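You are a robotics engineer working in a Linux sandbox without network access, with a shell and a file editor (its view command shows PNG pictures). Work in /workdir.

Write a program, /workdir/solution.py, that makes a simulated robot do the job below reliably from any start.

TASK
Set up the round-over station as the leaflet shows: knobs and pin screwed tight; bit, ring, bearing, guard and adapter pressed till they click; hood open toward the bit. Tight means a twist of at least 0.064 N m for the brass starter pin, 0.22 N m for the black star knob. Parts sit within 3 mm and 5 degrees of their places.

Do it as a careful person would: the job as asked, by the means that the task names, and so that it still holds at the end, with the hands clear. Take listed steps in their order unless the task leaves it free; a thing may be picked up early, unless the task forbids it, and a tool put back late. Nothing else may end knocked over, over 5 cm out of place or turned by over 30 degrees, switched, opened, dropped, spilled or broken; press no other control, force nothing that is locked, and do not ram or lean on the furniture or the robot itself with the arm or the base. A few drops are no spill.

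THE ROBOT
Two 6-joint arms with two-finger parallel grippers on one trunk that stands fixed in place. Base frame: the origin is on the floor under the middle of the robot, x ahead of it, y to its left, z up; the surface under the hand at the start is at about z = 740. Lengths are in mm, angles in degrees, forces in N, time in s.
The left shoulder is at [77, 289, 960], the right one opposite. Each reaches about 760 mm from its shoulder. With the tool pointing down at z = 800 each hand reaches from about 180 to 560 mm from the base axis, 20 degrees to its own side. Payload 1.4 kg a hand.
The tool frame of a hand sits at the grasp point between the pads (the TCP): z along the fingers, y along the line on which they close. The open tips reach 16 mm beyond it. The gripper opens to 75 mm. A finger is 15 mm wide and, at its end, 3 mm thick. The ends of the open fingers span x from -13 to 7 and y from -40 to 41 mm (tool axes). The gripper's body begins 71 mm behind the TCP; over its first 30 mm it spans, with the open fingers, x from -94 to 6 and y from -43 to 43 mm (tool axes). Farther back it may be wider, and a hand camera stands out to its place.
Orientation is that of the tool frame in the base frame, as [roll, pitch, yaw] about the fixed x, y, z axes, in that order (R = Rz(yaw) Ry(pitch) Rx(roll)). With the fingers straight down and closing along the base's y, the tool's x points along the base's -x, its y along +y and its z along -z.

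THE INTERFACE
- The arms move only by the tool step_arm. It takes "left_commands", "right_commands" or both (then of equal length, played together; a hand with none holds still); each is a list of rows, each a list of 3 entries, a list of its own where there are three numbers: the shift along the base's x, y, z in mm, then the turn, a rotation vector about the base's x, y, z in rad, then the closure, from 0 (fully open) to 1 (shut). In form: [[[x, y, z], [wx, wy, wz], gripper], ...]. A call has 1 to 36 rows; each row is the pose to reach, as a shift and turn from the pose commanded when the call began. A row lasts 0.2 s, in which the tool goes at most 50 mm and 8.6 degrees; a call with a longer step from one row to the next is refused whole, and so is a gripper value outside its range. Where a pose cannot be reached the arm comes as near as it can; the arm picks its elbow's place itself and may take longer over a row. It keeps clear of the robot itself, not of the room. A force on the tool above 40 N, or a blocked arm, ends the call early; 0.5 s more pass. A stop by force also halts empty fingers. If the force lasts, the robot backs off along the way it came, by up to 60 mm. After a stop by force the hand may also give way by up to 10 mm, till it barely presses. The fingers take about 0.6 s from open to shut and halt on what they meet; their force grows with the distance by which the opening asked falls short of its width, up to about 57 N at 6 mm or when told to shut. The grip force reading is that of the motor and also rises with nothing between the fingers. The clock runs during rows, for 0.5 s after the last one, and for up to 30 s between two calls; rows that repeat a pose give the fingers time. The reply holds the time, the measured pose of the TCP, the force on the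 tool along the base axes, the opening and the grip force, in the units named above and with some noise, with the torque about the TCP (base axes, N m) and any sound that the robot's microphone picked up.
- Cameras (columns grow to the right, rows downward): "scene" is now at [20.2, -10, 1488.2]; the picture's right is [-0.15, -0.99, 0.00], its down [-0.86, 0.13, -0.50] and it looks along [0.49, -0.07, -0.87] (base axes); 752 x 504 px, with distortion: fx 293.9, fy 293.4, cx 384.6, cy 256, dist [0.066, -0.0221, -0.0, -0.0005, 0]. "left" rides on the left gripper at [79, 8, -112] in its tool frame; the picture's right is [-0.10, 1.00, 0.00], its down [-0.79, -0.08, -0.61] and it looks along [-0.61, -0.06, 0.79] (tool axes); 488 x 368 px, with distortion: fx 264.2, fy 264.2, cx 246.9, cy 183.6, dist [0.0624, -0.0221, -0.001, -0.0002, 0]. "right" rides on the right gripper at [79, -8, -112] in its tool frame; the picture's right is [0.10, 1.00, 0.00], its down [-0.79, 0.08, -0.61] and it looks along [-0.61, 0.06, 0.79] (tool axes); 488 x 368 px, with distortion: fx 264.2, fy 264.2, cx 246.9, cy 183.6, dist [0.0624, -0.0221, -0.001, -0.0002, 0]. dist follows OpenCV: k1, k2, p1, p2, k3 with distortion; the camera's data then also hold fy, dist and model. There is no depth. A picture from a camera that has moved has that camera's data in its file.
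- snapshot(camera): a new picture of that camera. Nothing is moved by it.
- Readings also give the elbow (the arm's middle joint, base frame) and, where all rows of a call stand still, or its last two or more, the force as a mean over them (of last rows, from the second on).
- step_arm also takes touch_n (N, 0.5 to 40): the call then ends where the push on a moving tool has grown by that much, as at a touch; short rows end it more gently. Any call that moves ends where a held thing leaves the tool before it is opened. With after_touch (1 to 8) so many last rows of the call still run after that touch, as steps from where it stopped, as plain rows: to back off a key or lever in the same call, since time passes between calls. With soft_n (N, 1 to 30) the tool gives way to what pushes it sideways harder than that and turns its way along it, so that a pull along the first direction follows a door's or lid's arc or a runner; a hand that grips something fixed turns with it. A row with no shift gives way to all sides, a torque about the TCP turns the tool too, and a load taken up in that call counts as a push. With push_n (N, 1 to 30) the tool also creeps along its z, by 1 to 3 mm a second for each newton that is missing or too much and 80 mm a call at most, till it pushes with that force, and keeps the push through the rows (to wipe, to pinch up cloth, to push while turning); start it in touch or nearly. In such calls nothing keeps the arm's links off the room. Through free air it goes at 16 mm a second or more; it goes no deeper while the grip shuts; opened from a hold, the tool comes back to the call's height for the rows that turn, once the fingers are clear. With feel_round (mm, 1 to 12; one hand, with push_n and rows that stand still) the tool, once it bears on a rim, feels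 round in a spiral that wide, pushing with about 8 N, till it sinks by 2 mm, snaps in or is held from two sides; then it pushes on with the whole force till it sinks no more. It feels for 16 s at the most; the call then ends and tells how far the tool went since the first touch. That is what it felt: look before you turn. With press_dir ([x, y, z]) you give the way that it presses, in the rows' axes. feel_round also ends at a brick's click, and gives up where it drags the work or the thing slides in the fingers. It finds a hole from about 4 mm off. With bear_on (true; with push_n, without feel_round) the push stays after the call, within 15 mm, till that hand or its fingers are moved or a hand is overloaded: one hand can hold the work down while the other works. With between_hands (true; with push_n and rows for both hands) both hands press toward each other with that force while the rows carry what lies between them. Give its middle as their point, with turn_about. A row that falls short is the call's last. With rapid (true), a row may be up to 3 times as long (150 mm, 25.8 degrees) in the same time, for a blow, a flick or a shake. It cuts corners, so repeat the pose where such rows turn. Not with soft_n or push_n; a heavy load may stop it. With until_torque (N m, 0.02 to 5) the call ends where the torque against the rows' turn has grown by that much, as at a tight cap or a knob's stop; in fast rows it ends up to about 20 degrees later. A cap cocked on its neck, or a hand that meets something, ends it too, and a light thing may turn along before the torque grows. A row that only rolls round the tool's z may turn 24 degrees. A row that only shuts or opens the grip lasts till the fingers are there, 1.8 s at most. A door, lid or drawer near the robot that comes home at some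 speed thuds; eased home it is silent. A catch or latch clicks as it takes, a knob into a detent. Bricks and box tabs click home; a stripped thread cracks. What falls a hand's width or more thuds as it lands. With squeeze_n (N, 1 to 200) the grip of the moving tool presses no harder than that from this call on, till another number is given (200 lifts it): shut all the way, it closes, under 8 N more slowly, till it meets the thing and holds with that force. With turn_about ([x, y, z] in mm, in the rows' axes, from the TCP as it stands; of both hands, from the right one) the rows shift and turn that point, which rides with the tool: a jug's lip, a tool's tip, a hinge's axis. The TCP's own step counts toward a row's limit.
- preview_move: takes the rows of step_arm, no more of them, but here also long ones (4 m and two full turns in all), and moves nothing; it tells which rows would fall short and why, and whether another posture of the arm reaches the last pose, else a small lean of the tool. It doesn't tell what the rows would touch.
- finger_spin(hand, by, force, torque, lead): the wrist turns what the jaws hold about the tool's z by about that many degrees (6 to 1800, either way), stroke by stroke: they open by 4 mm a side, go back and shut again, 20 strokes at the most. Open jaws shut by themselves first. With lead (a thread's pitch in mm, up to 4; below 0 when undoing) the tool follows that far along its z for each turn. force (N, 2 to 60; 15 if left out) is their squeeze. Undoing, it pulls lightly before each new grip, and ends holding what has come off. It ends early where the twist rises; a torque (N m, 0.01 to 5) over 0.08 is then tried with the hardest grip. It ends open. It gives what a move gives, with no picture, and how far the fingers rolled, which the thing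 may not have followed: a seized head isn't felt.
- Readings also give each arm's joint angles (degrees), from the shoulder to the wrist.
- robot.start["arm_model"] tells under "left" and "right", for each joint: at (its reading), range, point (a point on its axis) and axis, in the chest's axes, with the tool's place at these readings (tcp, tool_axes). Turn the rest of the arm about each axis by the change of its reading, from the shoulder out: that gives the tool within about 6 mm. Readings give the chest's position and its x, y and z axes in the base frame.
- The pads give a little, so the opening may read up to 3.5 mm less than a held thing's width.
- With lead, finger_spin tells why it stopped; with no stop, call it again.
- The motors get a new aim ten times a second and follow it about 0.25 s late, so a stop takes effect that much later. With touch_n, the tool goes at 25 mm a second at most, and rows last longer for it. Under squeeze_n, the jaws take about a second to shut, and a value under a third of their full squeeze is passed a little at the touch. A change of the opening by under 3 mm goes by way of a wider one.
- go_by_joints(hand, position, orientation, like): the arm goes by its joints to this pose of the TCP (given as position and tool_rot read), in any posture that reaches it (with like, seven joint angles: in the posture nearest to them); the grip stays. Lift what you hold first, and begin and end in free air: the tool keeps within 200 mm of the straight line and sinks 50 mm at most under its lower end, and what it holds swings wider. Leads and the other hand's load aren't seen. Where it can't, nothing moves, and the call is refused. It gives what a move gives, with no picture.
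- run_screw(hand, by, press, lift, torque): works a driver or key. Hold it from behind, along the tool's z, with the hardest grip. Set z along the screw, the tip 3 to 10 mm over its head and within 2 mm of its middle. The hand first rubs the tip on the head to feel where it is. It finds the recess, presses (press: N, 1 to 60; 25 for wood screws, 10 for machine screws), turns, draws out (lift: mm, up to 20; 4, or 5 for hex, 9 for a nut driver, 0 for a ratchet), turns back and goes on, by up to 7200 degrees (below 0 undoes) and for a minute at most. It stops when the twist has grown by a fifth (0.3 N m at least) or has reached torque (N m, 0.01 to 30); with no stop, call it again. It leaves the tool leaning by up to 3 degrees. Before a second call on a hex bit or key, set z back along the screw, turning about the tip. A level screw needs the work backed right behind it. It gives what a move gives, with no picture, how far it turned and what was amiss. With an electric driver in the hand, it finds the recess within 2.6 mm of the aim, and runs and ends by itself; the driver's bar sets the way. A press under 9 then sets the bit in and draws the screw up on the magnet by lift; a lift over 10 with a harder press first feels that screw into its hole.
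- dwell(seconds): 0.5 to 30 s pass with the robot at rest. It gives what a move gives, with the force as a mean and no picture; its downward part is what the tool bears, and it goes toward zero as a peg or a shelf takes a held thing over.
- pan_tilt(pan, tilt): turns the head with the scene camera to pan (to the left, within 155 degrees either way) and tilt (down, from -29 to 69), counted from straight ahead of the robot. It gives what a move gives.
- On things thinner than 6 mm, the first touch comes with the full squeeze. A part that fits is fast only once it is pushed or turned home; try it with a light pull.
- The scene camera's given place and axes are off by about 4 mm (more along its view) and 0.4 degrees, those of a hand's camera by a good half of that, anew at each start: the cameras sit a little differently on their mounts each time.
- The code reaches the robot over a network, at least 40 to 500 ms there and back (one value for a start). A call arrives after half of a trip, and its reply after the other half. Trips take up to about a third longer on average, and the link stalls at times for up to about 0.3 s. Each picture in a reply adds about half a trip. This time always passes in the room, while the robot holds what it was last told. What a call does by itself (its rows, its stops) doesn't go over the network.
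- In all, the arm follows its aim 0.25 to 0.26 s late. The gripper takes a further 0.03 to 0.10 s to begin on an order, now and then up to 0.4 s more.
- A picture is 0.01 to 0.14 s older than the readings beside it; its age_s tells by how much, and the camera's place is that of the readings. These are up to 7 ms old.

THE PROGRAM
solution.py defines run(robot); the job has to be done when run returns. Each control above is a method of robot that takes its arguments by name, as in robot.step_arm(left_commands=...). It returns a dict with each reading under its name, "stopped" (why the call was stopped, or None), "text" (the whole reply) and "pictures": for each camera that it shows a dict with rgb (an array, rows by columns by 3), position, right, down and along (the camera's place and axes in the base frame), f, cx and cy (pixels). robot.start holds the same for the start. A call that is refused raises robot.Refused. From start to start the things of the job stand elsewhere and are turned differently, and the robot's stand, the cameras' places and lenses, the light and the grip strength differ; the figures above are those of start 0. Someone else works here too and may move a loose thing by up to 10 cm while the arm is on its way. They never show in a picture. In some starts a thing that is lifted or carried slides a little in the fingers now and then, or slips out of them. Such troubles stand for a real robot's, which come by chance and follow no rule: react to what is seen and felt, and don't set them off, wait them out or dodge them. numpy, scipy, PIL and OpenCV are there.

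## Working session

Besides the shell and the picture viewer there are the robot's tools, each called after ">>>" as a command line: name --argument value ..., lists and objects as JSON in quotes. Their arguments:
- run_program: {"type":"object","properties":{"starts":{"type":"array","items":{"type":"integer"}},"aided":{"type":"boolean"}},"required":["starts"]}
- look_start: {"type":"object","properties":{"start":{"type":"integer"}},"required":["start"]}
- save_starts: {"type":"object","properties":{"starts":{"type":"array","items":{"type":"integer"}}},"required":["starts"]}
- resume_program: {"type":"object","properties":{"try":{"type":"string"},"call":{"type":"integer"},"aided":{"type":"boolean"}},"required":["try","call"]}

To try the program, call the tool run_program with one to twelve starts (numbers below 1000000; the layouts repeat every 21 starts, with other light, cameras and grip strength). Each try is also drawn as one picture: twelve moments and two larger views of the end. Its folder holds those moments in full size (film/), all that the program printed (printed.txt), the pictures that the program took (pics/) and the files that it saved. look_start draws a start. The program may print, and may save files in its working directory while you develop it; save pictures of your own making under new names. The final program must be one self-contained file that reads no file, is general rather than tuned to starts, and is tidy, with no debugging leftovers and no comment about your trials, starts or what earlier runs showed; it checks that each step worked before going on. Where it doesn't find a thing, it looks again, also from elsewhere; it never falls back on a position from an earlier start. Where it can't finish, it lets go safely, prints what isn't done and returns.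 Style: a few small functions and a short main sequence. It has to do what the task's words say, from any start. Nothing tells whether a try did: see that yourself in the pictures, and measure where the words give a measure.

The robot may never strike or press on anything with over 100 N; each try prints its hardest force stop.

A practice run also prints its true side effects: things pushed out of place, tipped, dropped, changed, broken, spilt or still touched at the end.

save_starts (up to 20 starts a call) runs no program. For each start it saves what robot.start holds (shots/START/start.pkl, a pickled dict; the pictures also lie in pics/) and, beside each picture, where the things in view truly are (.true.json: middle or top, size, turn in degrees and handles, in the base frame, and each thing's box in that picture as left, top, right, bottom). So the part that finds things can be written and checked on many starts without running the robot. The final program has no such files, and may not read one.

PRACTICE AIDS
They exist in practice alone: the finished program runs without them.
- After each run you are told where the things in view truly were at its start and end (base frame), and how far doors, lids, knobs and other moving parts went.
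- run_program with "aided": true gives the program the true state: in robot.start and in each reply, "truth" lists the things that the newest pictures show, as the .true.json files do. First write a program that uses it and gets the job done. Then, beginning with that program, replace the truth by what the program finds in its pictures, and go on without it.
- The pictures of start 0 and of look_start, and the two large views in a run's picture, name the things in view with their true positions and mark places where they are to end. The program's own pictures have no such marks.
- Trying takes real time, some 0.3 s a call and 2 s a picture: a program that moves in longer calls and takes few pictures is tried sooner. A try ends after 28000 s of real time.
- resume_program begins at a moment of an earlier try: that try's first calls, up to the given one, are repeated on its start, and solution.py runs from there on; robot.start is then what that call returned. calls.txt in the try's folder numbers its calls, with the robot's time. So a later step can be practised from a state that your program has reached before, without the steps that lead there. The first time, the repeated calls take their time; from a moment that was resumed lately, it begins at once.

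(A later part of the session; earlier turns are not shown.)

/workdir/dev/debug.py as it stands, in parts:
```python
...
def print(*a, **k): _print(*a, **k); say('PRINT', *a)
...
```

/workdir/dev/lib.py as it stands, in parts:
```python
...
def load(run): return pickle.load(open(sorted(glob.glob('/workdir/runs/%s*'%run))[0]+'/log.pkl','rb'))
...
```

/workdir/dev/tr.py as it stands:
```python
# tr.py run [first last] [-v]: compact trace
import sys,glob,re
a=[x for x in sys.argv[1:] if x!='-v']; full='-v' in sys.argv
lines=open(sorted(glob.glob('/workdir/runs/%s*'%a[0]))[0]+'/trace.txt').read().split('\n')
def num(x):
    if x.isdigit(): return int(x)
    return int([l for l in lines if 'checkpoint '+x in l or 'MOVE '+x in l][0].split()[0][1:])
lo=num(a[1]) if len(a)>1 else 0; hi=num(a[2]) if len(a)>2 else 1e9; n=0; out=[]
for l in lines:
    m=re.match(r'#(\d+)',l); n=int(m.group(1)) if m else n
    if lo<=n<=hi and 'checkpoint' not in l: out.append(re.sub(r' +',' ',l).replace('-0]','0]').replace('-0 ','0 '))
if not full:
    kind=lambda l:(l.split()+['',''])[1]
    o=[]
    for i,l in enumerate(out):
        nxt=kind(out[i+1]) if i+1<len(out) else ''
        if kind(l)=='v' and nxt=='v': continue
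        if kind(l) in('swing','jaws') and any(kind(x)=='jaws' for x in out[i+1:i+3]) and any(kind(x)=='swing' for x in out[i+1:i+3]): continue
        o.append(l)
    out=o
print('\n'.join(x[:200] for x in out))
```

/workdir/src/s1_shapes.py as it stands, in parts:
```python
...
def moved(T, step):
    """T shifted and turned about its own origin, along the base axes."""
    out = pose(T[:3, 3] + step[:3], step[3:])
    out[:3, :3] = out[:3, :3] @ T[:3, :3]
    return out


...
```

>>> run_program --starts '[0,2,3,13]' --aided true

```text
start 0: the program ran to its end; ended at 2696 s after 1140 calls; force stops 0; side effects: none; picture: runs/019_start0/film.png
truly, at the start (base frame, mm): aluminium fence middle [552.0, -369.0, 769.0], turned 4.0 degrees; grey dust hood middle [360.0, -235.0, 767.0], turned -78.0 degrees; yellow featherboard middle [523.0, 307.0, 786.0], turned -83.0 degrees; yellow featherboard middle [533.0, 225.0, 786.0], turned -83.0 degrees; yellow round-over bit middle [334.0, 290.0, 769.0], turned -83.0 degrees; red insert ring middle [452.0, 297.0, 769.0], turned -83.0 degrees; guide bearing middle [346.0, 195.0, 767.0], turned -83.0 degrees; brass starter pin middle [340.0, 242.0, 769.0], turned -83.0 degrees; orange bit guard middle [463.0, 218.0, 777.0], turned -83.0 degrees; blue hose adapter middle [605.0, -148.0, 762.0], turned -111.0 degrees; black star knob middle [388.0, 289.0, 786.0], turned -83.0 degrees; black star knob middle [398.0, 209.0, 786.0], turned -83.0 degrees; drilled bit holder middle [435.0, 254.0, 763.0], turned -83.0 degrees; brown slat middle [513.0, 407.0, 760.0], turned 0.0 degrees; red slat middle [513.0, 440.0, 760.0], turned 0.0 degrees
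truly, at the end (base frame, mm): aluminium fence middle [493.0, -30.0, 809.0], turned -90.0 degrees; grey dust hood middle [499.0, -65.0, 817.0], turned 79.0 degrees; yellow featherboard middle [455.0, 62.0, 830.0], turned -89.0 degrees; yellow featherboard middle [455.0, -122.0, 830.0], turned -90.0 degrees; yellow round-over bit middle [440.0, -30.0, 771.0], turned -125.0 degrees; red insert ring middle [440.0, -30.0, 776.0], turned -126.0 degrees; guide bearing middle [440.0, -30.0, 791.0], turned -18.0 degrees; brass starter pin middle [390.0, -95.0, 791.0], turned -114.0 degrees; orange bit guard middle [437.0, -30.0, 829.0], turned -90.0 degrees; blue hose adapter middle [492.0, -96.0, 808.0], turned 112.0 degrees; black star knob middle [508.0, 70.0, 814.0], turned -118.0 degrees; black star knob middle [508.0, -130.0, 814.0], turned -144.0 degrees; red slat middle [513.0, 440.0, 760.0], turned 0.0 degrees; brown slat middle [513.0, 407.0, 760.0], turned 0.0 degrees; cream slat middle [513.0, 473.0, 760.0], turned 0.0 degrees; brown slat middle [513.0, 506.0, 760.0], turned 0.0 degrees
Trouble: row 1 steps farther than a row can; nothing moved.
Trouble: the right knob does not come free.
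Trouble: the hood does not sit fast in its place.
Trouble: the right hand stopped on its way: out of reach.
Trouble: the adapter does not sit fast in its place.
Trouble: the adapter does not sit fast in its place.
Trouble: the adapter does not sit fast in its place.
Trouble: the adapter does not sit fast in its place.
Trouble: the adapter does not sit fast in its place.
The station is set up.

start 2: the program ran to its end; ended at 1104 s after 449 calls; force stops 4, the hardest at 51 N; side effects: none; picture: runs/019_start2/film.png
truly, at the start (base frame, mm): aluminium fence middle [508.0, -427.0, 769.0], turned -2.0 degrees; grey dust hood middle [359.0, -217.0, 767.0], turned -70.0 degrees; yellow featherboard middle [598.0, 214.0, 786.0], turned -108.0 degrees; yellow featherboard middle [572.0, 136.0, 786.0], turned -108.0 degrees; yellow round-over bit middle [421.0, 280.0, 769.0], turned -108.0 degrees; red insert ring middle [530.0, 236.0, 769.0], turned -108.0 degrees; guide bearing middle [390.0, 189.0, 767.0], turned -108.0 degrees; brass starter pin middle [405.0, 235.0, 769.0], turned -108.0 degrees; orange bit guard middle [506.0, 159.0, 777.0], turned -108.0 degrees; blue hose adapter middle [546.0, -312.0, 762.0], turned -77.0 degrees; black star knob middle [469.0, 256.0, 786.0], turned -108.0 degrees; black star knob middle [444.0, 180.0, 786.0], turned -108.0 degrees; cream slat middle [563.0, 423.0, 760.0], turned 0.0 degrees; red slat middle [563.0, 390.0, 760.0], turned 0.0 degrees; brown slat middle [563.0, 456.0, 760.0], turned 0.0 degrees; brown slat middle [563.0, 357.0, 760.0], turned 0.0 degrees
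truly, at the end (base frame, mm): aluminium fence middle [543.0, -80.0, 809.0], turned -90.0 degrees; grey dust hood middle [359.0, -217.0, 767.0], turned -70.0 degrees; yellow featherboard middle [598.0, 214.0, 786.0], turned -108.0 degrees; yellow featherboard middle [572.0, 136.0, 786.0], turned -108.0 degrees; yellow round-over bit middle [490.0, -80.0, 771.0], turned -125.0 degrees; red insert ring middle [490.0, -80.0, 776.0], turned -126.0 degrees; guide bearing middle [490.0, -80.0, 791.0], turned -126.0 degrees; brass starter pin middle [440.0, -145.0, 791.0], turned -139.0 degrees; orange bit guard middle [506.0, 159.0, 777.0], turned -108.0 degrees; blue hose adapter middle [546.0, -312.0, 762.0], turned -77.0 degrees; black star knob middle [558.0, 20.0, 819.0], turned -73.0 degrees; black star knob middle [444.0, 180.0, 786.0], turned -108.0 degrees; brown slat middle [563.0, 456.0, 760.0], turned 0.0 degrees; cream slat middle [563.0, 423.0, 760.0], turned 0.0 degrees; red slat middle [563.0, 489.0, 760.0], turned 0.0 degrees; red slat middle [563.0, 390.0, 760.0], turned 0.0 degrees
Trouble: the fence slid in the fingers.
Trouble: row 1 steps farther than a row can; nothing moved.
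Trouble: the left knob is not where it should be.
Trouble: the left knob does not come free.
Trouble: the left knob does not come free.
Trouble: the left knob does not come free.
Trouble: the left knob does not come free.
Trouble: the left knob does not come free.
Trouble: row 1 steps farther than a row can; nothing moved.
Trouble: row 1 steps farther than a row can; nothing moved.
Stopped: the left knob could not be mounted. Not done: left knob, right knob, hood, adapter, right featherboard, left featherboard, guard.

start 3: the program ran to its end; ended at 2097 s after 513 calls; force stops 0; side effects: none; picture: runs/019_start3/film.png
truly, at the start (base frame, mm): aluminium fence middle [543.0, -368.0, 769.0], turned 2.0 degrees; grey dust hood middle [363.0, -249.0, 767.0], turned -65.0 degrees; yellow featherboard middle [614.0, 259.0, 786.0], turned -110.0 degrees; yellow featherboard middle [585.0, 182.0, 786.0], turned -110.0 degrees; yellow round-over bit middle [438.0, 331.0, 769.0], turned -110.0 degrees; red insert ring middle [546.0, 283.0, 769.0], turned -110.0 degrees; guide bearing middle [405.0, 241.0, 767.0], turned -110.0 degrees; brass starter pin middle [422.0, 286.0, 769.0], turned -110.0 degrees; orange bit guard middle [520.0, 207.0, 777.0], turned -110.0 degrees; blue hose adapter middle [626.0, -182.0, 762.0], turned -63.0 degrees; black star knob middle [486.0, 305.0, 786.0], turned -110.0 degrees; black star knob middle [459.0, 230.0, 786.0], turned -110.0 degrees; red slat middle [513.0, 440.0, 760.0], turned 0.0 degrees; cream slat middle [513.0, 473.0, 760.0], turned 0.0 degrees; brown slat middle [513.0, 407.0, 760.0], turned 0.0 degrees; brown slat middle [513.0, 506.0, 760.0], turned 0.0 degrees
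truly, at the end (base frame, mm): aluminium fence middle [543.0, -368.0, 769.0], turned 2.0 degrees; grey dust hood middle [363.0, -249.0, 767.0], turned -65.0 degrees; yellow featherboard middle [614.0, 259.0, 786.0], turned -110.0 degrees; yellow featherboard middle [585.0, 182.0, 786.0], turned -110.0 degrees; yellow round-over bit middle [502.0, 273.0, 773.0], turned -162.0 degrees; red insert ring middle [546.0, 283.0, 769.0], turned -110.0 degrees; guide bearing middle [405.0, 241.0, 767.0], turned -110.0 degrees; brass starter pin middle [422.0, 286.0, 769.0], turned -110.0 degrees; orange bit guard middle [520.0, 206.0, 777.0], turned -107.0 degrees; blue hose adapter middle [626.0, -182.0, 762.0], turned -63.0 degrees; black star knob middle [486.0, 305.0, 786.0], turned -108.0 degrees; black star knob middle [458.0, 230.0, 786.0], turned -114.0 degrees; red slat middle [513.0, 440.0, 760.0], turned 0.0 degrees; brown slat middle [513.0, 407.0, 760.0], turned 0.0 degrees; cream slat middle [513.0, 473.0, 760.0], turned 0.0 degrees; brown slat middle [513.0, 506.0, 760.0], turned 0.0 degrees
Trouble: the bit slipped out of the fingers.
Trouble: the bit is nowhere to be seen.
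Trouble: the bit is nowhere to be seen.
Trouble: the bit is nowhere to be seen.
Trouble: the bit is nowhere to be seen.
Trouble: the bit is nowhere to be seen.
Trouble: the bit is nowhere to be seen.
Trouble: the bit is nowhere to be seen.
Trouble: the bit is nowhere to be seen.
Stopped: the bit could not be mounted. Not done: bit, ring, bearing, pin, fence, left knob, right knob, hood, adapter, right featherboard, left featherboard, guard.

start 13: the program ran to its end; ended at 2002 s after 857 calls; force stops 0; side effects: none; picture: runs/019_start13/film.png
truly, at the start (base frame, mm): aluminium fence middle [407.0, -376.0, 769.0], turned 0.0 degrees; grey dust hood middle [356.0, -246.0, 767.0], turned -117.0 degrees; yellow featherboard middle [573.0, 320.0, 786.0], turned -81.0 degrees; yellow featherboard middle [586.0, 239.0, 786.0], turned -81.0 degrees; yellow round-over bit middle [384.0, 297.0, 769.0], turned -81.0 degrees; red insert ring middle [502.0, 308.0, 769.0], turned -81.0 degrees; guide bearing middle [400.0, 202.0, 767.0], turned -81.0 degrees; brass starter pin middle [392.0, 250.0, 769.0], turned -81.0 degrees; orange bit guard middle [516.0, 229.0, 777.0], turned -81.0 degrees; blue hose adapter middle [509.0, -253.0, 762.0], turned -113.0 degrees; black star knob middle [439.0, 298.0, 786.0], turned -81.0 degrees; black star knob middle [452.0, 219.0, 786.0], turned -81.0 degrees; red slat middle [513.0, 440.0, 760.0], turned 0.0 degrees; cream slat middle [513.0, 473.0, 760.0], turned 0.0 degrees; brown slat middle [513.0, 407.0, 760.0], turned 0.0 degrees; brown slat middle [513.0, 506.0, 760.0], turned 0.0 degrees
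truly, at the end (base frame, mm): aluminium fence middle [492.0, -30.0, 809.0], turned -90.0 degrees; grey dust hood middle [513.0, 23.0, 817.0], turned 52.0 degrees; yellow featherboard middle [454.0, 62.0, 830.0], turned -90.0 degrees; yellow featherboard middle [454.0, -122.0, 830.0], turned -90.0 degrees; yellow round-over bit middle [440.0, -30.0, 771.0], turned -113.0 degrees; red insert ring middle [440.0, -30.0, 776.0], turned -114.0 degrees; guide bearing middle [440.0, -30.0, 791.0], turned -5.0 degrees; brass starter pin middle [390.0, -95.0, 791.0], turned -113.0 degrees; orange bit guard middle [436.0, -30.0, 829.0], turned -90.0 degrees; blue hose adapter middle [532.0, 48.0, 807.0], turned 51.0 degrees; black star knob middle [508.0, 70.0, 814.0], turned -119.0 degrees; black star knob middle [508.0, -130.0, 814.0], turned -132.0 degrees; red slat middle [513.0, 440.0, 760.0], turned 0.0 degrees; brown slat middle [513.0, 407.0, 760.0], turned 0.0 degrees; cream slat middle [513.0, 473.0, 760.0], turned 0.0 degrees; brown slat middle [513.0, 506.0, 760.0], turned 0.0 degrees
Trouble: the bearing does not sit fast in its place.
Trouble: the right featherboard does not go in.
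The station is set up.
```

```bash
cd /workdir/dev; sed -i "s/kind(l) in('swing','jaws') and any/kind(l) in('swing','jaws','!') and 'heard' not in l and any/" tr.py; python3 tr.py 019_start13 hood right | awk 'NR<6 || /let_go|leave|MOVE|push|press|!|PRINT|search/ || 1' | cut -c1-140 | head -70
```

```text
(no output)
```

```bash
cd /workdir/dev; grep -h -B1 -A0 -E "push" ../runs/019_start{0,2,13}/trace.txt | grep -v "^--" | grep -v " press" | cut -c1-150 | head -44
```

```text
#59     ! heard snap
#59   push 8 (432.6 -24.5 788.6 y-35.1 t10.4) [0 0 7] <-0.08 0.08 -0.07>
#91     ! heard snap
#91   push 8 (432.5 -24.7 796.7 y-35.9 t10.4) [-0 0 8] <-0.02 0.03 -0.04>
#113     ! heard snap
#113   push 8 (432.0 -26.5 802.8 y-0.2 t10.4) [1 -0 7] <-0.09 -0.03 0.00>
#834   push 8 (487.1 -28.6 869.7 y35.8 t25.7) [-1 -1 6] <-0.06 -0.05 -0.04>
#835   push 12 (487.4 -28.7 869.0 y35.7 t25.9) [-3 -2 12] <-0.09 -0.03 0.01>
#836   push 15 (487.8 -28.7 867.7 y35.8 t26.0) [-3 -2 15] <-0.12 -0.02 0.01>
#857   push 8 (487.5 -27.8 866.0 y44.4 t28.5) [-2 -1 8] <-0.08 -0.04 -0.05>
#858     ! heard snap
#858   push 12 (487.9 -27.9 861.1 y44.5 t28.6) [-3 -1 11] <-0.14 0.00 0.00>
#877   push 8 (488.6 -28.4 862.3 y35.9 t20.9) [0 1 7] <-0.16 -0.04 -0.01>
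#878   push 12 (488.3 -28.6 861.2 y35.9 t21.1) [-1 0 12] <-0.21 -0.08 -0.04>
#879   push 15 (488.4 -28.6 860.6 y35.9 t21.2) [-2 -0 15] <-0.25 -0.11 -0.05>
#900   push 8 (486.0 -29.4 861.0 y37.1 t22.2) [0 1 8] <-0.14 0.07 0.02>
#901   push 12 (486.4 -29.7 859.9 y37.1 t22.3) [-1 -0 12] <-0.18 0.06 -0.01>
#902   push 15 (486.4 -29.7 859.0 y37.1 t22.4) [-3 -1 15] <-0.23 0.06 -0.05>
#919   push 8 (484.7 -29.2 861.3 y42.5 t30.5) [-3 -2 8] <-0.17 0.02 -0.04>
#920   push 12 (485.0 -29.3 860.9 y42.5 t30.6) [-3 -2 12] <-0.19 0.03 -0.06>
#921   push 15 (484.9 -29.1 860.1 y42.6 t30.8) [-4 -3 15] <-0.25 0.03 -0.02>
#991   push 8 (492.6 -29.3 877.3 y-82.6 t51.7) [0 -2 9] <-0.98 0.07 -0.06>
#992   push 12 (492.7 -29.4 877.1 y-82.8 t51.9) [-0 -2 12] <-1.41 0.07 -0.15>
#993   push 15 (492.5 -29.4 876.5 y-83.0 t52.1) [-1 -3 15] <-1.88 0.09 -0.13>
#1134     ! heard snap
#1134   push 8 (449.3 -26.6 849.1 y0.1 t20.4) [0 -0 7] <0.41 0.37 -0.01>
#37     ! heard snap
#37   push 8 (482.5 -73.4 788.0 y-34.5 t25.5) [-2 2 7] <0.02 -0.05 0.08>
#69     ! heard snap
#69   push 8 (482.3 -73.0 796.1 y-36.0 t25.0) [-2 2 7] <0.02 0.01 0.05>
#92     ! heard snap
#92   push 8 (483.7 -75.4 801.6 y-36.8 t25.4) [-1 1 8] <0.01 0.13 0.00>
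#34     ! heard snap
#34   push 8 (431.7 -29.1 789.3 y-35.1 t9.9) [0 -0 7] <-0.08 0.15 -0.01>
#70     ! heard snap
#70   push 8 (426.7 -25.5 795.9 y-35.8 t14.5) [-1 1 8] <0.03 -0.02 0.00>
#99   push 8 (428.4 -29.9 802.1 y12.2 t10.9) [1 -1 7] <-0.02 0.01 0.03>
#100     ! heard snap
#100   push 12 (428.0 -29.8 801.2 y12.2 t10.9) [1 -1 12] <0.20 0.19 -0.02>
#119     ! heard snap
#119   push 8 (427.3 -31.0 806.0 y23.8 t24.8) [-3 -1 8] <-0.07 0.00 -0.03>
#531   push 8 (488.5 -29.8 864.4 y35.6 t16.2) [1 1 8] <-0.01 0.06 0.05>
#532     ! heard snap
#532   push 12 (488.4 -29.9 859.4 y35.6 t16.4) [0 0 10] <-0.11 0.20 0.04>
```

```bash
cd /workdir/dev; python3 tr.py 019_start13 521 545 -v | cut -c1-150; grep -E "MOVE|PRINT|pop" ../runs/019_start13/trace.txt | tail -8 | cut -c1-130;  python3 tr.py 019_start13 92 122 | cut -c1-190
```

```text
#521 v [-0.5 -0.1 23.9|-0.1 0.1 0.1] [2 2 0]
#522 v [-0.6 -0.7 18.5|-0.0 0.2 -0.3] [3 2 0]
#523 v [-0.8 -0.9 17.2|-0.1 0.3 -0.3] [2 1 0]
#524 v [0.4 -0.0 13.9|0.1 -0.1 -0.3] [3 1 0]
#525 v [0.6 -0.5 12.3|0.1 -0.2 -0.4] [3 1 3]
#526 v [0.5 -0.5 11.1|0.2 -0.3 -0.3] [1 1 2]
#527 v [0.6 -0.4 8.6|0.2 -0.3 -0.4] [2 1 2]
#528 v [0.6 -0.4 5.5|0.2 -0.3 -0.4] [2 1 4]
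#529 v [0.3 0.0 4.0|0.2 -0.3 -0.3] [2 1 7]
#530 look plate 0.89 adapter 0.66 (493.1 -25.9 819.6 y23.7 t0.4) <496 -30 843 y0 t1>
#530 press
#531 push 8 (488.5 -29.8 864.4 y35.6 t16.2) [1 1 8] <-0.01 0.06 0.05>
#532 ! heard snap
#532 push 12 (488.4 -29.9 859.4 y35.6 t16.4) [0 0 10] <-0.11 0.20 0.04>
#532 let_go
#533 jaws 43.6 [0 0 0]
#533 leave
#535 look plate 0.89 adapter 0.78 (492.9 -26.1 815.3 y23.6 t0.4) <496 -30 839 y0 t1>
#535 MOVE right featherboard left (576.6 244.1 816.1 y9.2 t40.2) > fence True (448.2 -118.6 859.2 y0.3 t40.0)
#538 look plate nan right featherboard 0.91 (584.2 245.2 786.6 y9.4 t0.2) <573 320 786 y9 t0> <586 239 786 y9 t0>
#539 v [0.3 0.1 22.5|0.1 0.3 -0.2] [0 0 1]
#540 look plate nan right featherboard 0.88 (584.5 245.1 786.6 y9.4 t0.2) <573 320 786 y9 t0> <586 239 786 y9 t0>
#541 v [0.4 -0.2 6.0|0.2 -0.2 0.1] [0 0 1]
#542 v [-0.1 -0.1 -0.2|0.2 -0.2 0.1] [0 0 1]
#543 jaws 23.1 [-2 0 1]
#545 look plate nan right featherboard 0.78 (584.1 245.1 821.9 y10.0 t0.9) <573 320 786 y9 t0> <585 240 819 y9 t1>
#545 insert
#473 MOVE hood right (348.7 -240.8 795.1 y-26.3 t15.0) > fence True (487.5 -27.0 835.0 y0.2 t14.9)
#506 MOVE adapter right (501.2 -248.5 785.2 y12.0 t15.0) > hood True (488.6 -29.3 860.0 y36.3 t15.0)
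#535 MOVE right featherboard left (576.6 244.1 816.1 y9.2 t40.2) > fence True (448.2 -118.6 859.2 y0.3 t40.0)
#744 PRINT Trouble: the right featherboard does not go in.
#765 MOVE right featherboard left (577.8 245.6 816.2 y5.8 t40.3) > fence True (448.4 -119.1 859.2 y0.2 t40.0)
#795 MOVE left featherboard left (567.3 325.0 817.2 y9.3 t15.2) > fence True (450.5 64.8 860.1 y0.2 t15.0)
#825 MOVE guard left (528.2 233.6 799.2 y9.1 t20.2) > fence True (450.4 -27.4 851.2 y0.2 t20.0)
#855 PRINT The station is set up.
#97 v [1.3 0.5 3.1|-0.1 -0.3 0.3] [-2 2 0]
#98 look plate 0.82 bearing 0.70 (433.1 -29.3 789.4 y84.4 t0.2) <440 -30 794 y85 t1>
#98 press
#99 push 8 (428.4 -29.9 802.1 y12.2 t10.9) [1 -1 7] <-0.02 0.01 0.03>
#100 ! heard snap
#100 push 12 (428.0 -29.8 801.2 y12.2 t10.9) [1 -1 12] <0.20 0.19 -0.02>
#100 let_go
#101 ! heard pop
#101 jaws 27.3 [0 0 0]
#101 leave
#103 look plate 0.88 bearing 0.86 (432.8 -29.3 787.0 y84.4 t0.5) <440 -30 792 y85 t0>
#103 PRINT Trouble: the bearing does not sit fast in its place.
#103 withdraw
#104 jaws 37.3 [2 -2 0]
#105 locate
#109 look plate 0.90
#109 search bearing True (431.6 -29.3 789.4 y-23.8 t0.2) <440 -30 792 y85 t0> 44/0.96/0.50/431,-29,y-23,t0 41/0.93/0.50/426,-49,y-158,t89 34/0.85/0.50/419,-31,y84,t0
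#111 look plate 0.93
#111 search bearing True (432.6 -29.0 789.4 y-23.8 t0.2) <440 -30 792 y85 t0> 41/0.93/0.50/432,-28,y-23,t0 40/0.92/0.50/432,-28,y156,t0 40/0.92/0.50/432,-28,y-113,t0
#111 MOVE bearing right (427.1 -31.5 807.1 y24.1 t24.8) > bit True (427.1 -29.9 804.2 y12.2 t24.8)
#113 look plate 0.88 bearing 0.72 (432.7 -28.9 789.4 y-23.8 t0.2) <440 -30 792 y85 t0>
#114 v [-0.3 -0.5 22.2|-0.2 0.3 0.2] [0 0 1]
#115 look plate 0.84 bearing 0.67 (432.7 -28.9 789.4 y-23.8 t0.2) <440 -30 792 y85 t0>
#117 v [0.4 0.0 0.4|-0.0 0.1 0.1] [-1 -1 1]
#118 jaws 17.7 [0 0 1]
#118 press
#119 ! heard snap
#119 push 8 (427.3 -31.0 806.0 y23.8 t24.8) [-3 -1 8] <-0.07 0.00 -0.03>
#119 let_go
#120 jaws 27.5 [-1 0 2]
#120 leave
#122 look plate 0.82 bearing 0.83 (433.5 -28.3 786.9 y-23.9 t0.1) <440 -30 791 y85 t0>
#122 MOVE pin left (380.2 252.0 788.1 y-14.8 t10.1) > plate True (380.5 -90.8 809.6 y-47.9 t10.0)
```

```bash
cd /workdir/dev; cat > moved.py <<'EOF'
# moved.py run word [first]: when did the truth of a thing change
import sys,pickle,glob,numpy as np
L=pickle.load(open(sorted(glob.glob('/workdir/runs/%s*'%sys.argv[1]))[0]+'/log.pkl','rb')); last=None
for l in L:
    if l['n']<int((sys.argv+[0])[3]) or l['call']!='snapshot': continue
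    for t in l['reply'].get('truth') or []:
        if sys.argv[2] in t['name']:
            v=np.r_[t['centre'],t['yaw']+90,t['tilt']]
            if last is None or abs(v-last).max()>2: print('#%d'%l['n'],v.astype(int).tolist(),end=' '); last=v
print()
EOF
python3 moved.py 019_start13 hood 500; python3 moved.py 019_start0 hood 770;  python3 tr.py 019_start13 545 600 | cut -c1-150 | sed 's/<573 320 786 y9 t0>//'
```

```text
#502 [496, -30, 807, 0, 1] #747 [513, 23, 817, 142, 108] 
#775 [498, -29, 812, 1, 2] #780 [497, -30, 818, 1, 1] #793 [497, -29, 812, 1, 3] #795 [498, -28, 822, 2, 1] #808 [497, -29, 812, 1, 3] #813 [497, -30, 810, 0, 7] #861 [500, -29, 810, 0, 7] #942 [503, -29, 848, 1, 7] #944 [498, -32, 861, -8, 3] #946 [494, -28, 851, -6, 13] #956 [495, -30, 848, -4, 16] #964 [496, -33, 847, -3, 17] #970 [498, -31, 830, -2, 1] #980 [498, -29, 824, -2, 1] #982 [497, -29, 831, -1, 1] #990 [498, -30, 822, -2, 1] #996 [500, -29, 810, 0, 7] #1010 [498, -65, 817, 169, 104] 
#545 look plate nan right featherboard 0.78 (584.1 245.1 821.9 y10.0 t0.9)  <585 240 819 y9 t1>
#545 insert
#548 look plate 0.92 right featherboard 0.65 (447.5 -118.6 867.4 y0.8 t0.9)  <445 -121 867 y-1 t1>
#549 v [0.1 -0.2 17.2|-0.4 0.1 0.9] [0 -1 0]
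#550 look plate 0.55 right featherboard 0.65 (451.8 -119.7 846.8 y1.4 t0.4)  <448 -125 847 y-1 t1>
#554 v [1.3 0.9 7.8|0.1 -0.6 0.0] [-2 0 7]
#555 look plate 0.45 right featherboard 0.65 (457.2 -118.6 837.4 y0.3 t0.6)  <453 -123 838 y-2 t1>
#557 look plate 0.45 right featherboard 0.65 (455.4 -121.8 849.4 y0.5 t0.4)  <453 -124 849 y-2 t1>
#566 v [0.5 1.0 6.4|-0.0 -0.3 0.3] [-2 0 9]
#567 look plate 0.25 right featherboard 0.65 (456.7 -118.9 836.3 y0.4 t0.3)  <453 -122 837 y-2 t1>
#570 v [0.4 -0.1 18.2|0.0 -0.1 0.2] [2 -3 0]
#571 look plate 0.57 right featherboard 0.71 (451.7 -119.2 847.6 y0.5 t0.0)  <449 -122 846 y-2 t1>
#583 v [0.9 1.0 7.3|-0.0 -0.6 0.1] [-3 0 10]
#584 look plate 0.42 right featherboard 0.69 (455.6 -120.4 838.2 y-0.0 t0.4)  <453 -123 838 y-2 t1>
#587 v [-1.5 1.9 17.4|0.2 0.3 0.2] [2 -3 0]
#588 look plate 0.39 right featherboard 0.72 (450.0 -117.1 846.8 y0.5 t0.4)  <448 -120 845 y-2 t0>
#598 v [0.8 0.8 6.4|0.1 -0.4 0.6] [-3 0 11]
#599 look plate 0.44 right featherboard 0.70 (455.9 -119.3 837.0 y0.6 t0.3)  <453 -122 837 y-2 t1>
```

```bash
cd /workdir/dev; cat ov.py | head -30; python3 ov.py 019_start13 "-548,-550,550,567" 2 1.5
```

```text
# ov.py run n1,n2,.. [cols scale crop] : overlays
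from lib import *
L=load(sys.argv[1]); N={l['n']:l for l in L}
if len(sys.argv)<3:
    for l in L:
        if 'shares' in l: print(l['n'],l['kw']['camera'][0],' '.join('%s:%.2f'%(''.join(x[:3] for x in k.split()),v) for k,v in l['shares'].items() if v==v))
    sys.exit()
ns=eval('[%s]'%sys.argv[2]); cols=int(sys.argv[3]) if len(sys.argv)>3 else 3; sc=float(sys.argv[4]) if len(sys.argv)>4 else 1.3; crop=eval(sys.argv[5]) if len(sys.argv)>5 else None
ims=[]
for n in ns:
    l=N[abs(n)]; cam=l['kw']['camera']; pic=picture_of(l)
    if 'world' in l and n>0: w=World(); vars(w).update(l['world']); im=overlay(w,pic,sc,gamma=.8)
    else: im=cv2.resize((255*(pic.rgb/255)**.8).astype(np.uint8),None,fx=sc,fy=sc,interpolation=cv2.INTER_CUBIC)
    if crop: im=im[int(crop[0]*sc):int(crop[1]*sc),int(crop[2]*sc):int(crop[3]*sc)]
    ims.append(im[::-1,::-1].copy() if cam!='scene' else im)
mont(ims,cols,labels=ns)
```

View /tmp/m.png

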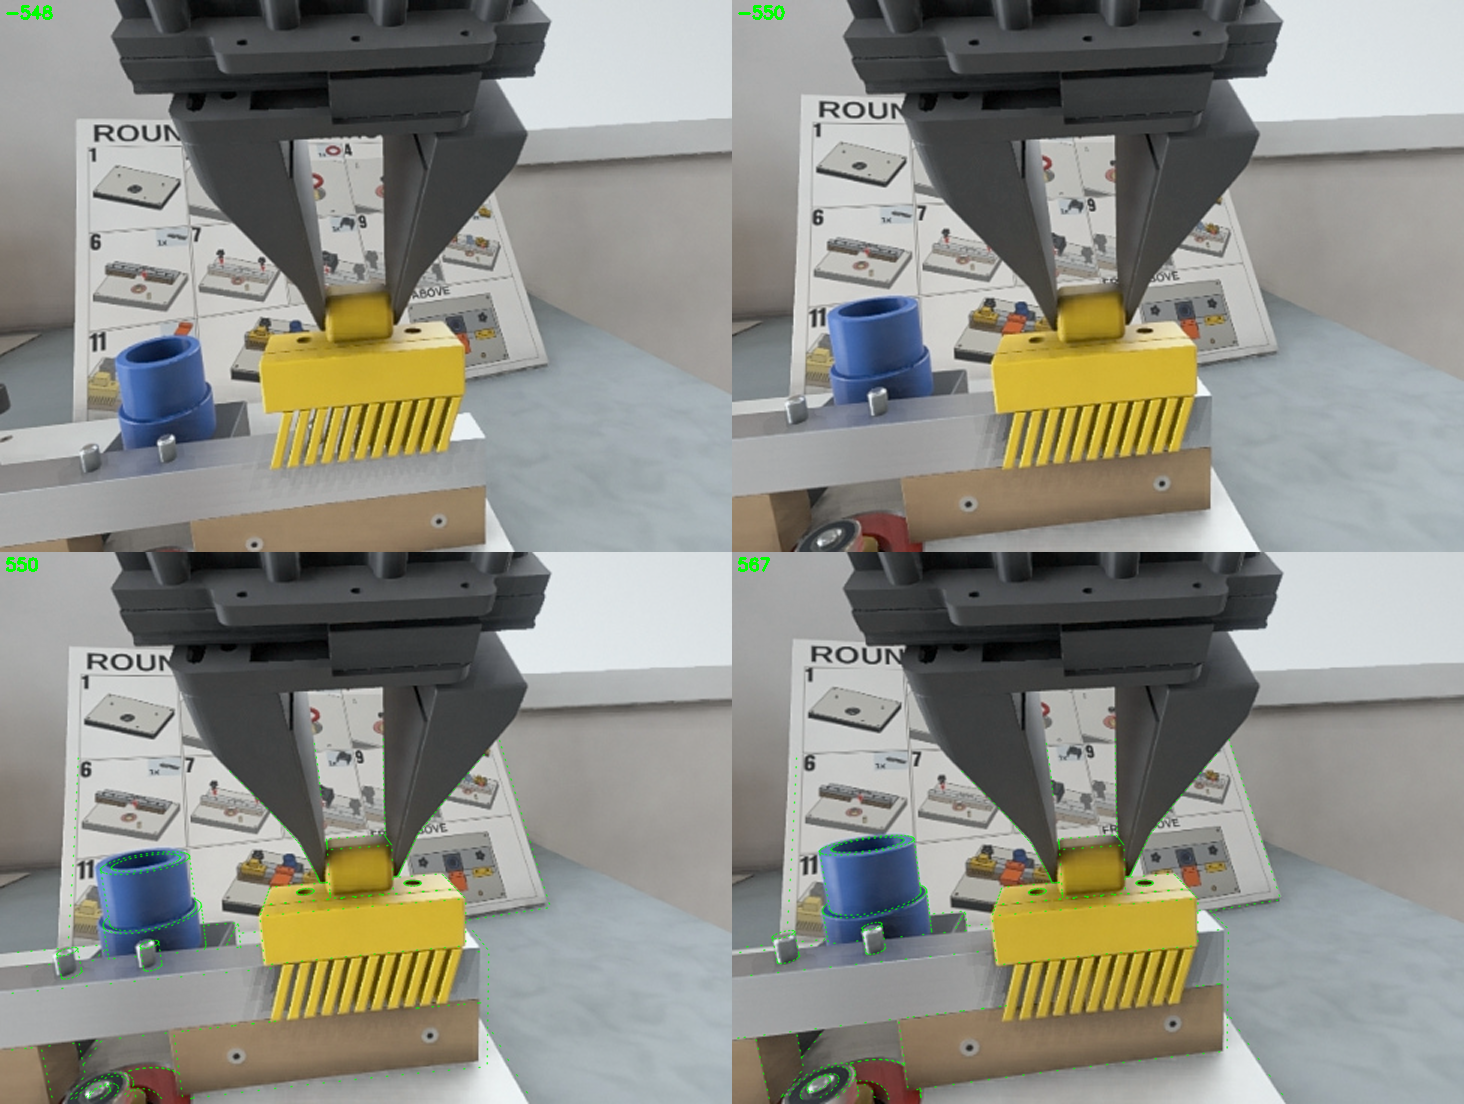

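```bash
cd /workdir/dev; python3 tr.py 019_start0 745 835 | cut -c1-175 | grep -v "^#[0-9]* \(insert\|jaws\|let_go\|leave\)"; grep -B4 "row 1 steps" ../runs/019_start{0,2}/trace.txt | cut -d- -f2- | cut -c1-130 | head -12
```

```text
#746 v [-2.4 1.1 13.7|-0.2 0.7 0.2] [0 -1 0]
#747 look plate 0.94 hood 0.59 (494.2 -25.4 792.9 y0.1 t0.9) <499 -28 820 y1 t4>
#760 v [1.6 -0.8 -2.4|-0.6 -0.5 -0.4] [-4 -2 9]
#761 look plate 0.60 hood 0.96 (494.4 -27.3 780.0 y-0.3 t3.3) <498 -30 808 y1 t2>
#763 look plate 1.00 hood 0.86 (493.2 -27.9 790.2 y-0.8 t4.8) <498 -30 818 y1 t3>
#774 v [2.0 0.3 1.0|-0.1 -0.6 0.2] [-1 -1 7]
#775 look plate nan hood 0.92 (494.0 -26.6 783.7 y0.3 t0.5) <498 -29 812 y1 t2>
#779 v [-2.0 -0.4 13.1|-0.1 0.7 -0.2] [2 1 -1]
#780 look plate 1.00 hood 0.79 (493.7 -27.2 791.3 y-0.0 t0.8) <497 -30 818 y1 t1>
#792 v [3.0 -1.8 0.7|-0.5 -1.0 -0.4] [-4 -2 11]
#793 look plate 0.00 hood 0.88 (494.5 -28.6 780.9 y-0.4 t1.1) <497 -29 812 y1 t3>
#795 look plate nan hood 0.84 (494.5 -26.2 794.4 y0.1 t0.6) <498 -28 822 y2 t1>
#807 v [2.3 -1.0 0.8|-0.3 -0.6 -0.4] [-3 -1 8]
#808 look plate 0.00 hood 0.89 (493.7 -27.7 781.0 y-0.4 t0.7) <497 -29 812 y1 t3>
#809 v [2.7 -1.6 0.2|-0.5 -1.0 -0.5] [-6 -3 13]
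#813 look plate nan hood 0.54 (491.8 -27.0 782.5 y-0.7 t1.2) <497 -30 810 y0 t7>
#813 MOVE adapter right (596.5 -139.2 785.2 y24.0 t25.0) > hood True (486.9 -30.0 860.5 y36.0 t24.9)
#815 look plate 0.96 adapter 0.88 (599.8 -144.0 739.9 y0.0 t0.0) <605 -148 762 y-21 t0>
#816 v [-1.5 1.4 21.5|-0.2 0.4 -0.3] [-2 0 0]
#817 look plate 0.95 adapter 0.92 (599.9 -144.0 740.0 y-0.0 t0.0) <605 -148 762 y-21 t0>
#819 v [1.1 1.0 0.3|0.3 -0.2 0.1] [0 0 1]
#822 look plate 0.70 adapter 0.96 (599.1 -143.9 771.8 y-0.0 t1.1) <605 -145 793 y-21 t1>
#824 look plate 0.97 adapter 0.92 (488.0 -28.8 861.6 y12.2 t1.0) <494 -32 884 y-9 t1>
#827 v [0.7 0.3 27.4|-0.0 -0.3 -0.1] [-2 -1 0]
#828 look plate 0.92 adapter 0.84 (492.7 -26.1 843.6 y11.9 t0.3) <498 -29 866 y-9 t1>
#832 v [-0.7 -0.7 15.3|-0.3 0.1 -0.2] [-1 0 6]
#833 look plate 0.86 adapter 0.85 (490.6 -26.7 831.2 y11.8 t0.3) <496 -30 854 y-9 t0>
#833 press
#834 push 8 (487.1 -28.6 869.7 y35.8 t25.7) [-1 -1 6] <-0.06 -0.05 -0.04>
#835 push 12 (487.4 -28.7 869.0 y35.7 t25.9) [-3 -2 12] <-0.09 -0.03 0.01>
#405     ! stopped stopped in row 3 (right hand): the torque grew by the amount asked; th
#405     swing 0.07 (496.9 -128.4 849.2 y17.6 t35.0) [1 0 3] <0.08 -0.02 -0.10>
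#408   jaws 32.7 [-0 0 1]
#411     swing 0.4 (500.2 -122.9 847.9 y-44.4 t36.8) [1 -2 2] <-0.16 0.52 0.03>
../runs/019_start0/trace.txt:#412 PRINT Trouble: row 1 steps farther than a row can; nothing moved.
-
#282     ! stopped stopped in row 10 (left hand): the torque grew by the amount asked; th
#282     swing 0.07 (560.6 28.9 847.2 y-72.1 t41.0) [1 -0 2] <0.11 -0.09 -0.01>
#285   jaws 32.7 [-3 3 0]
#288     swing 0.4 (563.3 28.0 846.8 y-76.0 t41.6) [-4 -1 -0] <0.07 -0.03 0.05>
../runs/019_start2/trace.txt:#289 PRINT Trouble: row 1 steps farther than a row can; nothing moved.
-
```

```bash
cd /workdir/dev; python3 tr.py 019_start0 660 745 | grep -E "look|MOVE|PRINT" | cut -c1-130 | tail -16; python3 ov.py 019_start0 "747,761,808,813" 2 1.5
```

```text
#695 look plate 0.95 hood 0.60 (485.9 -29.2 831.4 y-180.0 t4.6) <489 -31 859 y0 t4>
#697 look plate 0.92 hood 0.56 (486.4 -28.9 831.8 y180.0 t4.8) <489 -31 859 y0 t4>
#711 look plate 0.97 hood 0.70 (495.4 -27.3 782.8 y-179.8 t6.9) <498 -30 810 y0 t7>
#715 look plate 0.95
#718 look plate 0.96
#718 MOVE hood right (484.7 -26.3 837.4 y0.9 t20.8) > fence True (487.0 -26.7 835.3 y0.0 t14.9)
#721 look plate 0.98 hood 0.79 (495.2 -26.3 782.7 y0.5 t6.1) <498 -29 810 y0 t7>
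#724 look plate 0.94 hood 0.76 (495.2 -26.3 782.8 y0.5 t6.1) <498 -29 810 y0 t7>
#729 look plate 0.95 hood 0.75 (495.4 -26.8 815.1 y0.1 t5.8) <499 -29 842 y0 t7>
#731 look plate 0.94 hood 0.79 (497.0 -26.5 847.8 y-0.5 t0.8) <502 -29 876 y-1 t2>
#733 look plate 0.97 hood 0.76 (489.1 -26.9 817.8 y6.2 t23.4) <505 -30 843 y5 t24>
#734 look plate 0.83 hood 0.80 (487.6 -26.9 818.5 y7.6 t25.4) <506 -30 841 y6 t25>
#736 look plate 0.93 hood 0.80 (489.9 -25.7 817.1 y7.7 t25.2) <506 -29 841 y6 t26>
#737 look plate 0.96 hood 0.83 (489.7 -25.7 817.1 y7.7 t25.3) <506 -29 841 y6 t26>
#739 look plate 0.86 hood 0.80 (489.7 -25.3 817.0 y7.7 t25.4) <507 -29 841 y6 t26>
#740 look plate 0.89 hood 0.80 (489.7 -25.3 817.0 y7.7 t25.4) <507 -29 841 y6 t26>
```

View /tmp/m.png

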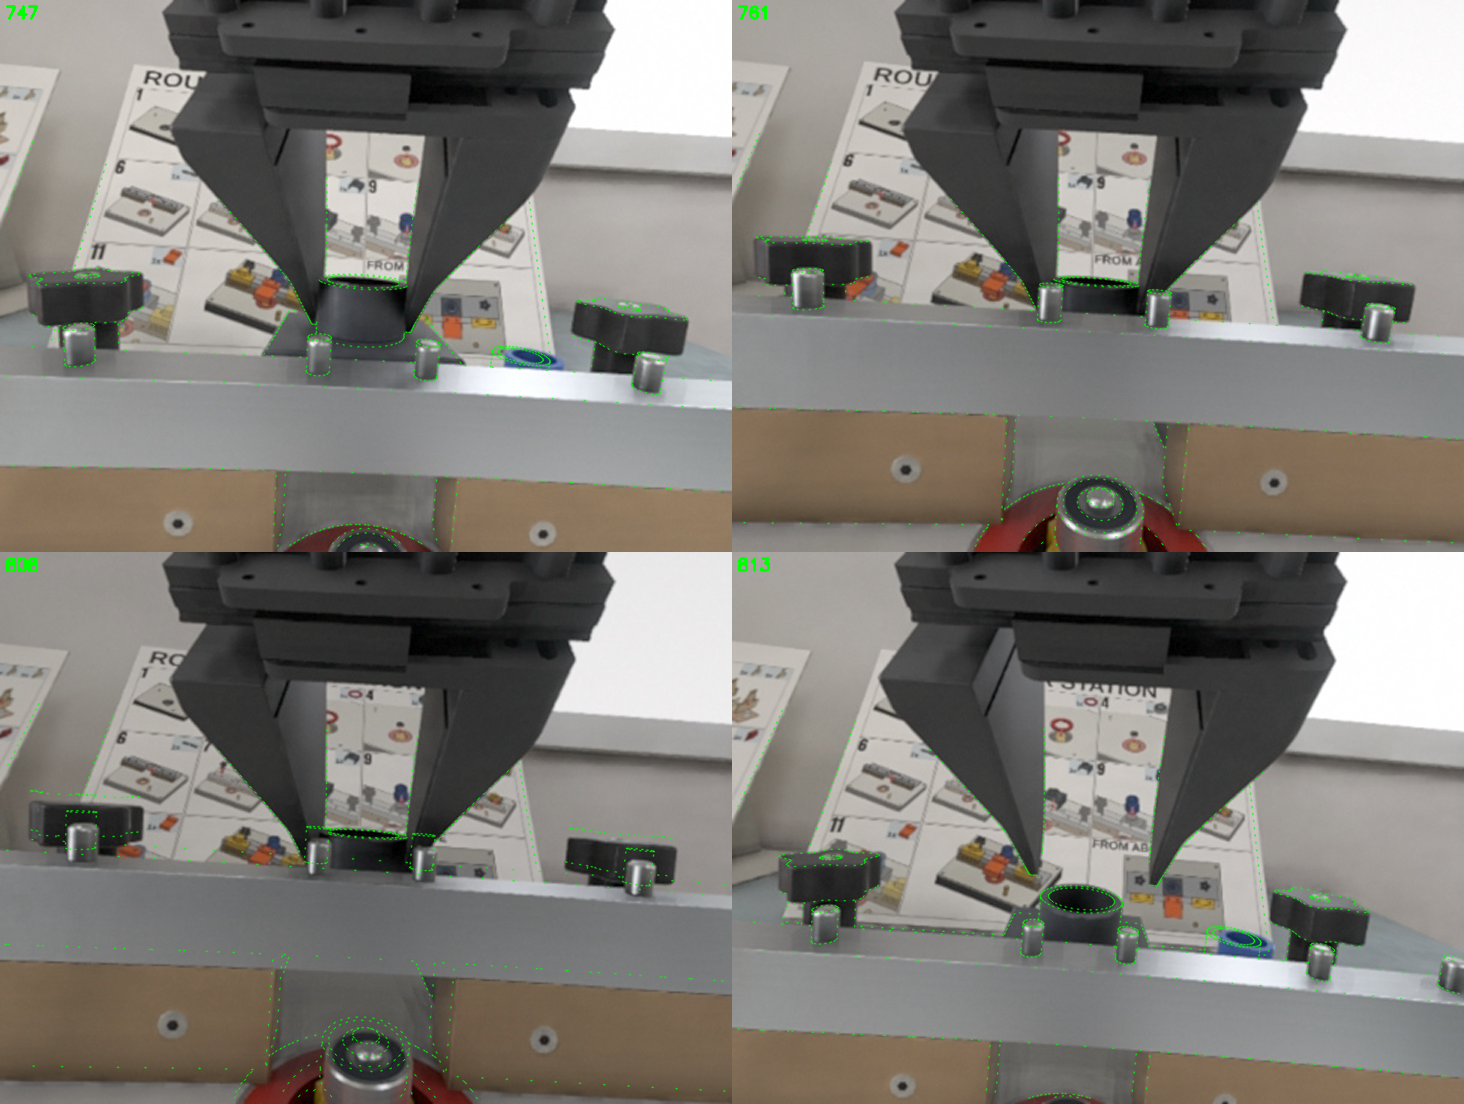

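```bash
cd /workdir/dev; python3 tr.py 019_start0 hood 716 | cut -c1-215 | grep -v "^#[0-9]* \(insert\|jaws\|let_go\|leave\)" | head -48
```

```text
#516 look plate 0.92 right knob 0.87 (502.8 -126.7 785.8 y-73.6 t0.1) <508 70 814 y-28 t0> <508 -130 814 y-55 t0>
#516 locate
#518 look plate 0.87
#518 search hood True (355.3 -232.3 740.0 y11.4 t0.0) <360 -235 767 y12 t0> 124/0.88/0.70/355,-232,y11,t0 107/0.86/0.72/355,-232,y-168,t0 93/0.82/0.72/355,-231,y-80,t0
#520 look plate 1.00
#520 search hood True (355.1 -232.2 740.1 y11.7 t0.0) <360 -235 767 y12 t0> 96/0.75/0.75/355,-232,y11,t0 77/0.72/0.76/355,-232,y-168,t0 70/0.69/0.75/355,-232,y-77,t0
#520 MOVE hood right (350.7 -233.1 795.2 y11.7 t15.0) > fence True (487.0 -26.7 835.4 y0.0 t14.9)
#522 look plate 0.92 hood 0.77 (354.9 -232.1 740.1 y11.7 t0.0) <360 -235 767 y12 t0>
#523 v [0.4 -0.8 23.0|-0.5 0.1 -0.3] [0 0 1]
#524 look plate 0.94 hood 0.68 (354.8 -232.1 740.1 y11.7 t0.0) <360 -235 767 y12 t0>
#526 v [-0.7 -0.4 0.6|0.2 -0.0 0.1] [0 0 0]
#529 look plate 0.97 hood 0.78 (355.7 -232.4 777.0 y12.5 t0.6) <361 -236 804 y12 t0>
#531 look plate 0.95 hood 0.77 (496.0 -23.8 848.1 y0.4 t0.8) <502 -27 875 y0 t1>
#532 v [11.9 0.4 28.7|0.1 -2.9 -0.2] [3 -1 13]
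#533 look plate 1.00 hood 0.78 (483.8 -28.0 818.1 y3.9 t30.2) <504 -31 841 y3 t30>
#534 look plate 0.86 hood 0.81 (483.8 -27.9 818.2 y4.1 t30.3) <505 -30 839 y3 t31>
#536 look plate 0.97 hood 0.81 (485.6 -27.0 816.6 y4.2 t30.2) <505 -30 839 y3 t31>
#537 look plate 0.97 hood 0.81 (485.6 -26.9 816.5 y4.3 t30.3) <505 -30 839 y3 t31>
#542 v [-0.6 1.1 15.0|0.3 0.2 -0.0] [3 0 1]
#543 look plate nan hood 0.80 (498.6 -26.3 795.9 y-0.4 t6.8) <502 -30 822 y2 t10>
#556 v [2.0 1.7 3.0|0.0 -0.7 -0.3] [8 -1 8]
#557 look plate 0.00 hood 0.80 (495.5 -24.7 784.1 y1.6 t6.3) <498 -29 813 y2 t0>
#559 look plate nan hood 0.84 (498.7 -29.4 793.4 y1.9 t4.8) <501 -33 820 y3 t7>
#571 v [1.5 2.7 2.1|0.9 -0.4 -0.0] [6 -3 9]
#572 look plate 0.00 hood 0.80 (494.5 -23.8 782.5 y0.5 t1.2) <497 -28 813 y1 t1>
#574 v [1.2 -1.4 16.3|0.2 1.9 1.1] [7 2 -3]
#575 look plate nan hood 0.71 (498.3 -28.6 795.5 y0.9 t2.0) <499 -32 822 y2 t3>
#591 v [2.0 1.2 -3.5|0.6 -0.8 -0.2] [12 0 6]
#592 look plate 0.62 hood 0.80 (497.5 -26.3 781.0 y-1.2 t1.3) <497 -30 808 y0 t1>
#597 v [2.4 -0.1 15.8|0.2 -0.7 -0.2] [6 -1 2]
#598 look plate nan hood 0.78 (497.8 -28.8 793.7 y-0.5 t0.7) <497 -30 821 y1 t2>
#612 v [1.5 2.6 2.0|0.6 -0.1 -0.2] [11 -2 10]
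#613 look plate 0.00 hood 0.89 (491.9 -23.9 782.1 y-0.3 t0.5) <497 -27 814 y1 t3>
#615 v [0.2 1.5 14.8|0.1 0.1 -0.1] [9 2 -3]
#616 look plate nan hood 0.82 (496.3 -25.4 793.7 y-0.1 t0.3) <497 -28 821 y1 t2>
#630 v [2.2 -0.8 -1.4|-0.5 -0.8 -0.7] [1 -4 13]
#631 look plate 0.00 hood 1.00 (493.6 -27.5 778.8 y-0.7 t0.9) <497 -29 811 y0 t5>
#635 look plate 0.72 hood 0.58 (491.8 -26.4 782.7 y-0.9 t1.7) <497 -29 810 y0 t7>
#635 PRINT Trouble: the hood does not sit fast in its place.
#635 withdraw
#637 locate
#639 look plate 0.96
#639 search hood True (494.4 -26.7 782.9 y-0.2 t5.6) <497 -29 810 y0 t7> 52/0.78/0.54/494,-26,y0,t5 51/0.78/0.53/494,-26,y179,t5 46/0.75/0.49/493,-27,y88,t4
#642 look plate 0.98
#642 search hood True (493.8 -24.7 782.8 y179.3 t4.7) <497 -29 810 y0 t7> 41/0.77/0.51/493,-24,y179,t4 40/0.75/0.54/494,-25,y0,t5 39/0.75/0.51/493,-24,y91,t4
#645 look plate 0.97
#645 search hood True (495.1 -26.4 782.7 y-179.9 t6.4) <497 -29 810 y0 t7> 46/0.83/0.47/495,-26,y-179,t6 44/0.81/0.49/493,-23,y4,t0 43/0.76/0.47/493,-28,y88,t5
#645 MOVE hood right (492.6 -29.7 838.0 y136.4 t15.8) > fence True (487.9 -23.0 835.5 y-45.0 t20.0)
```

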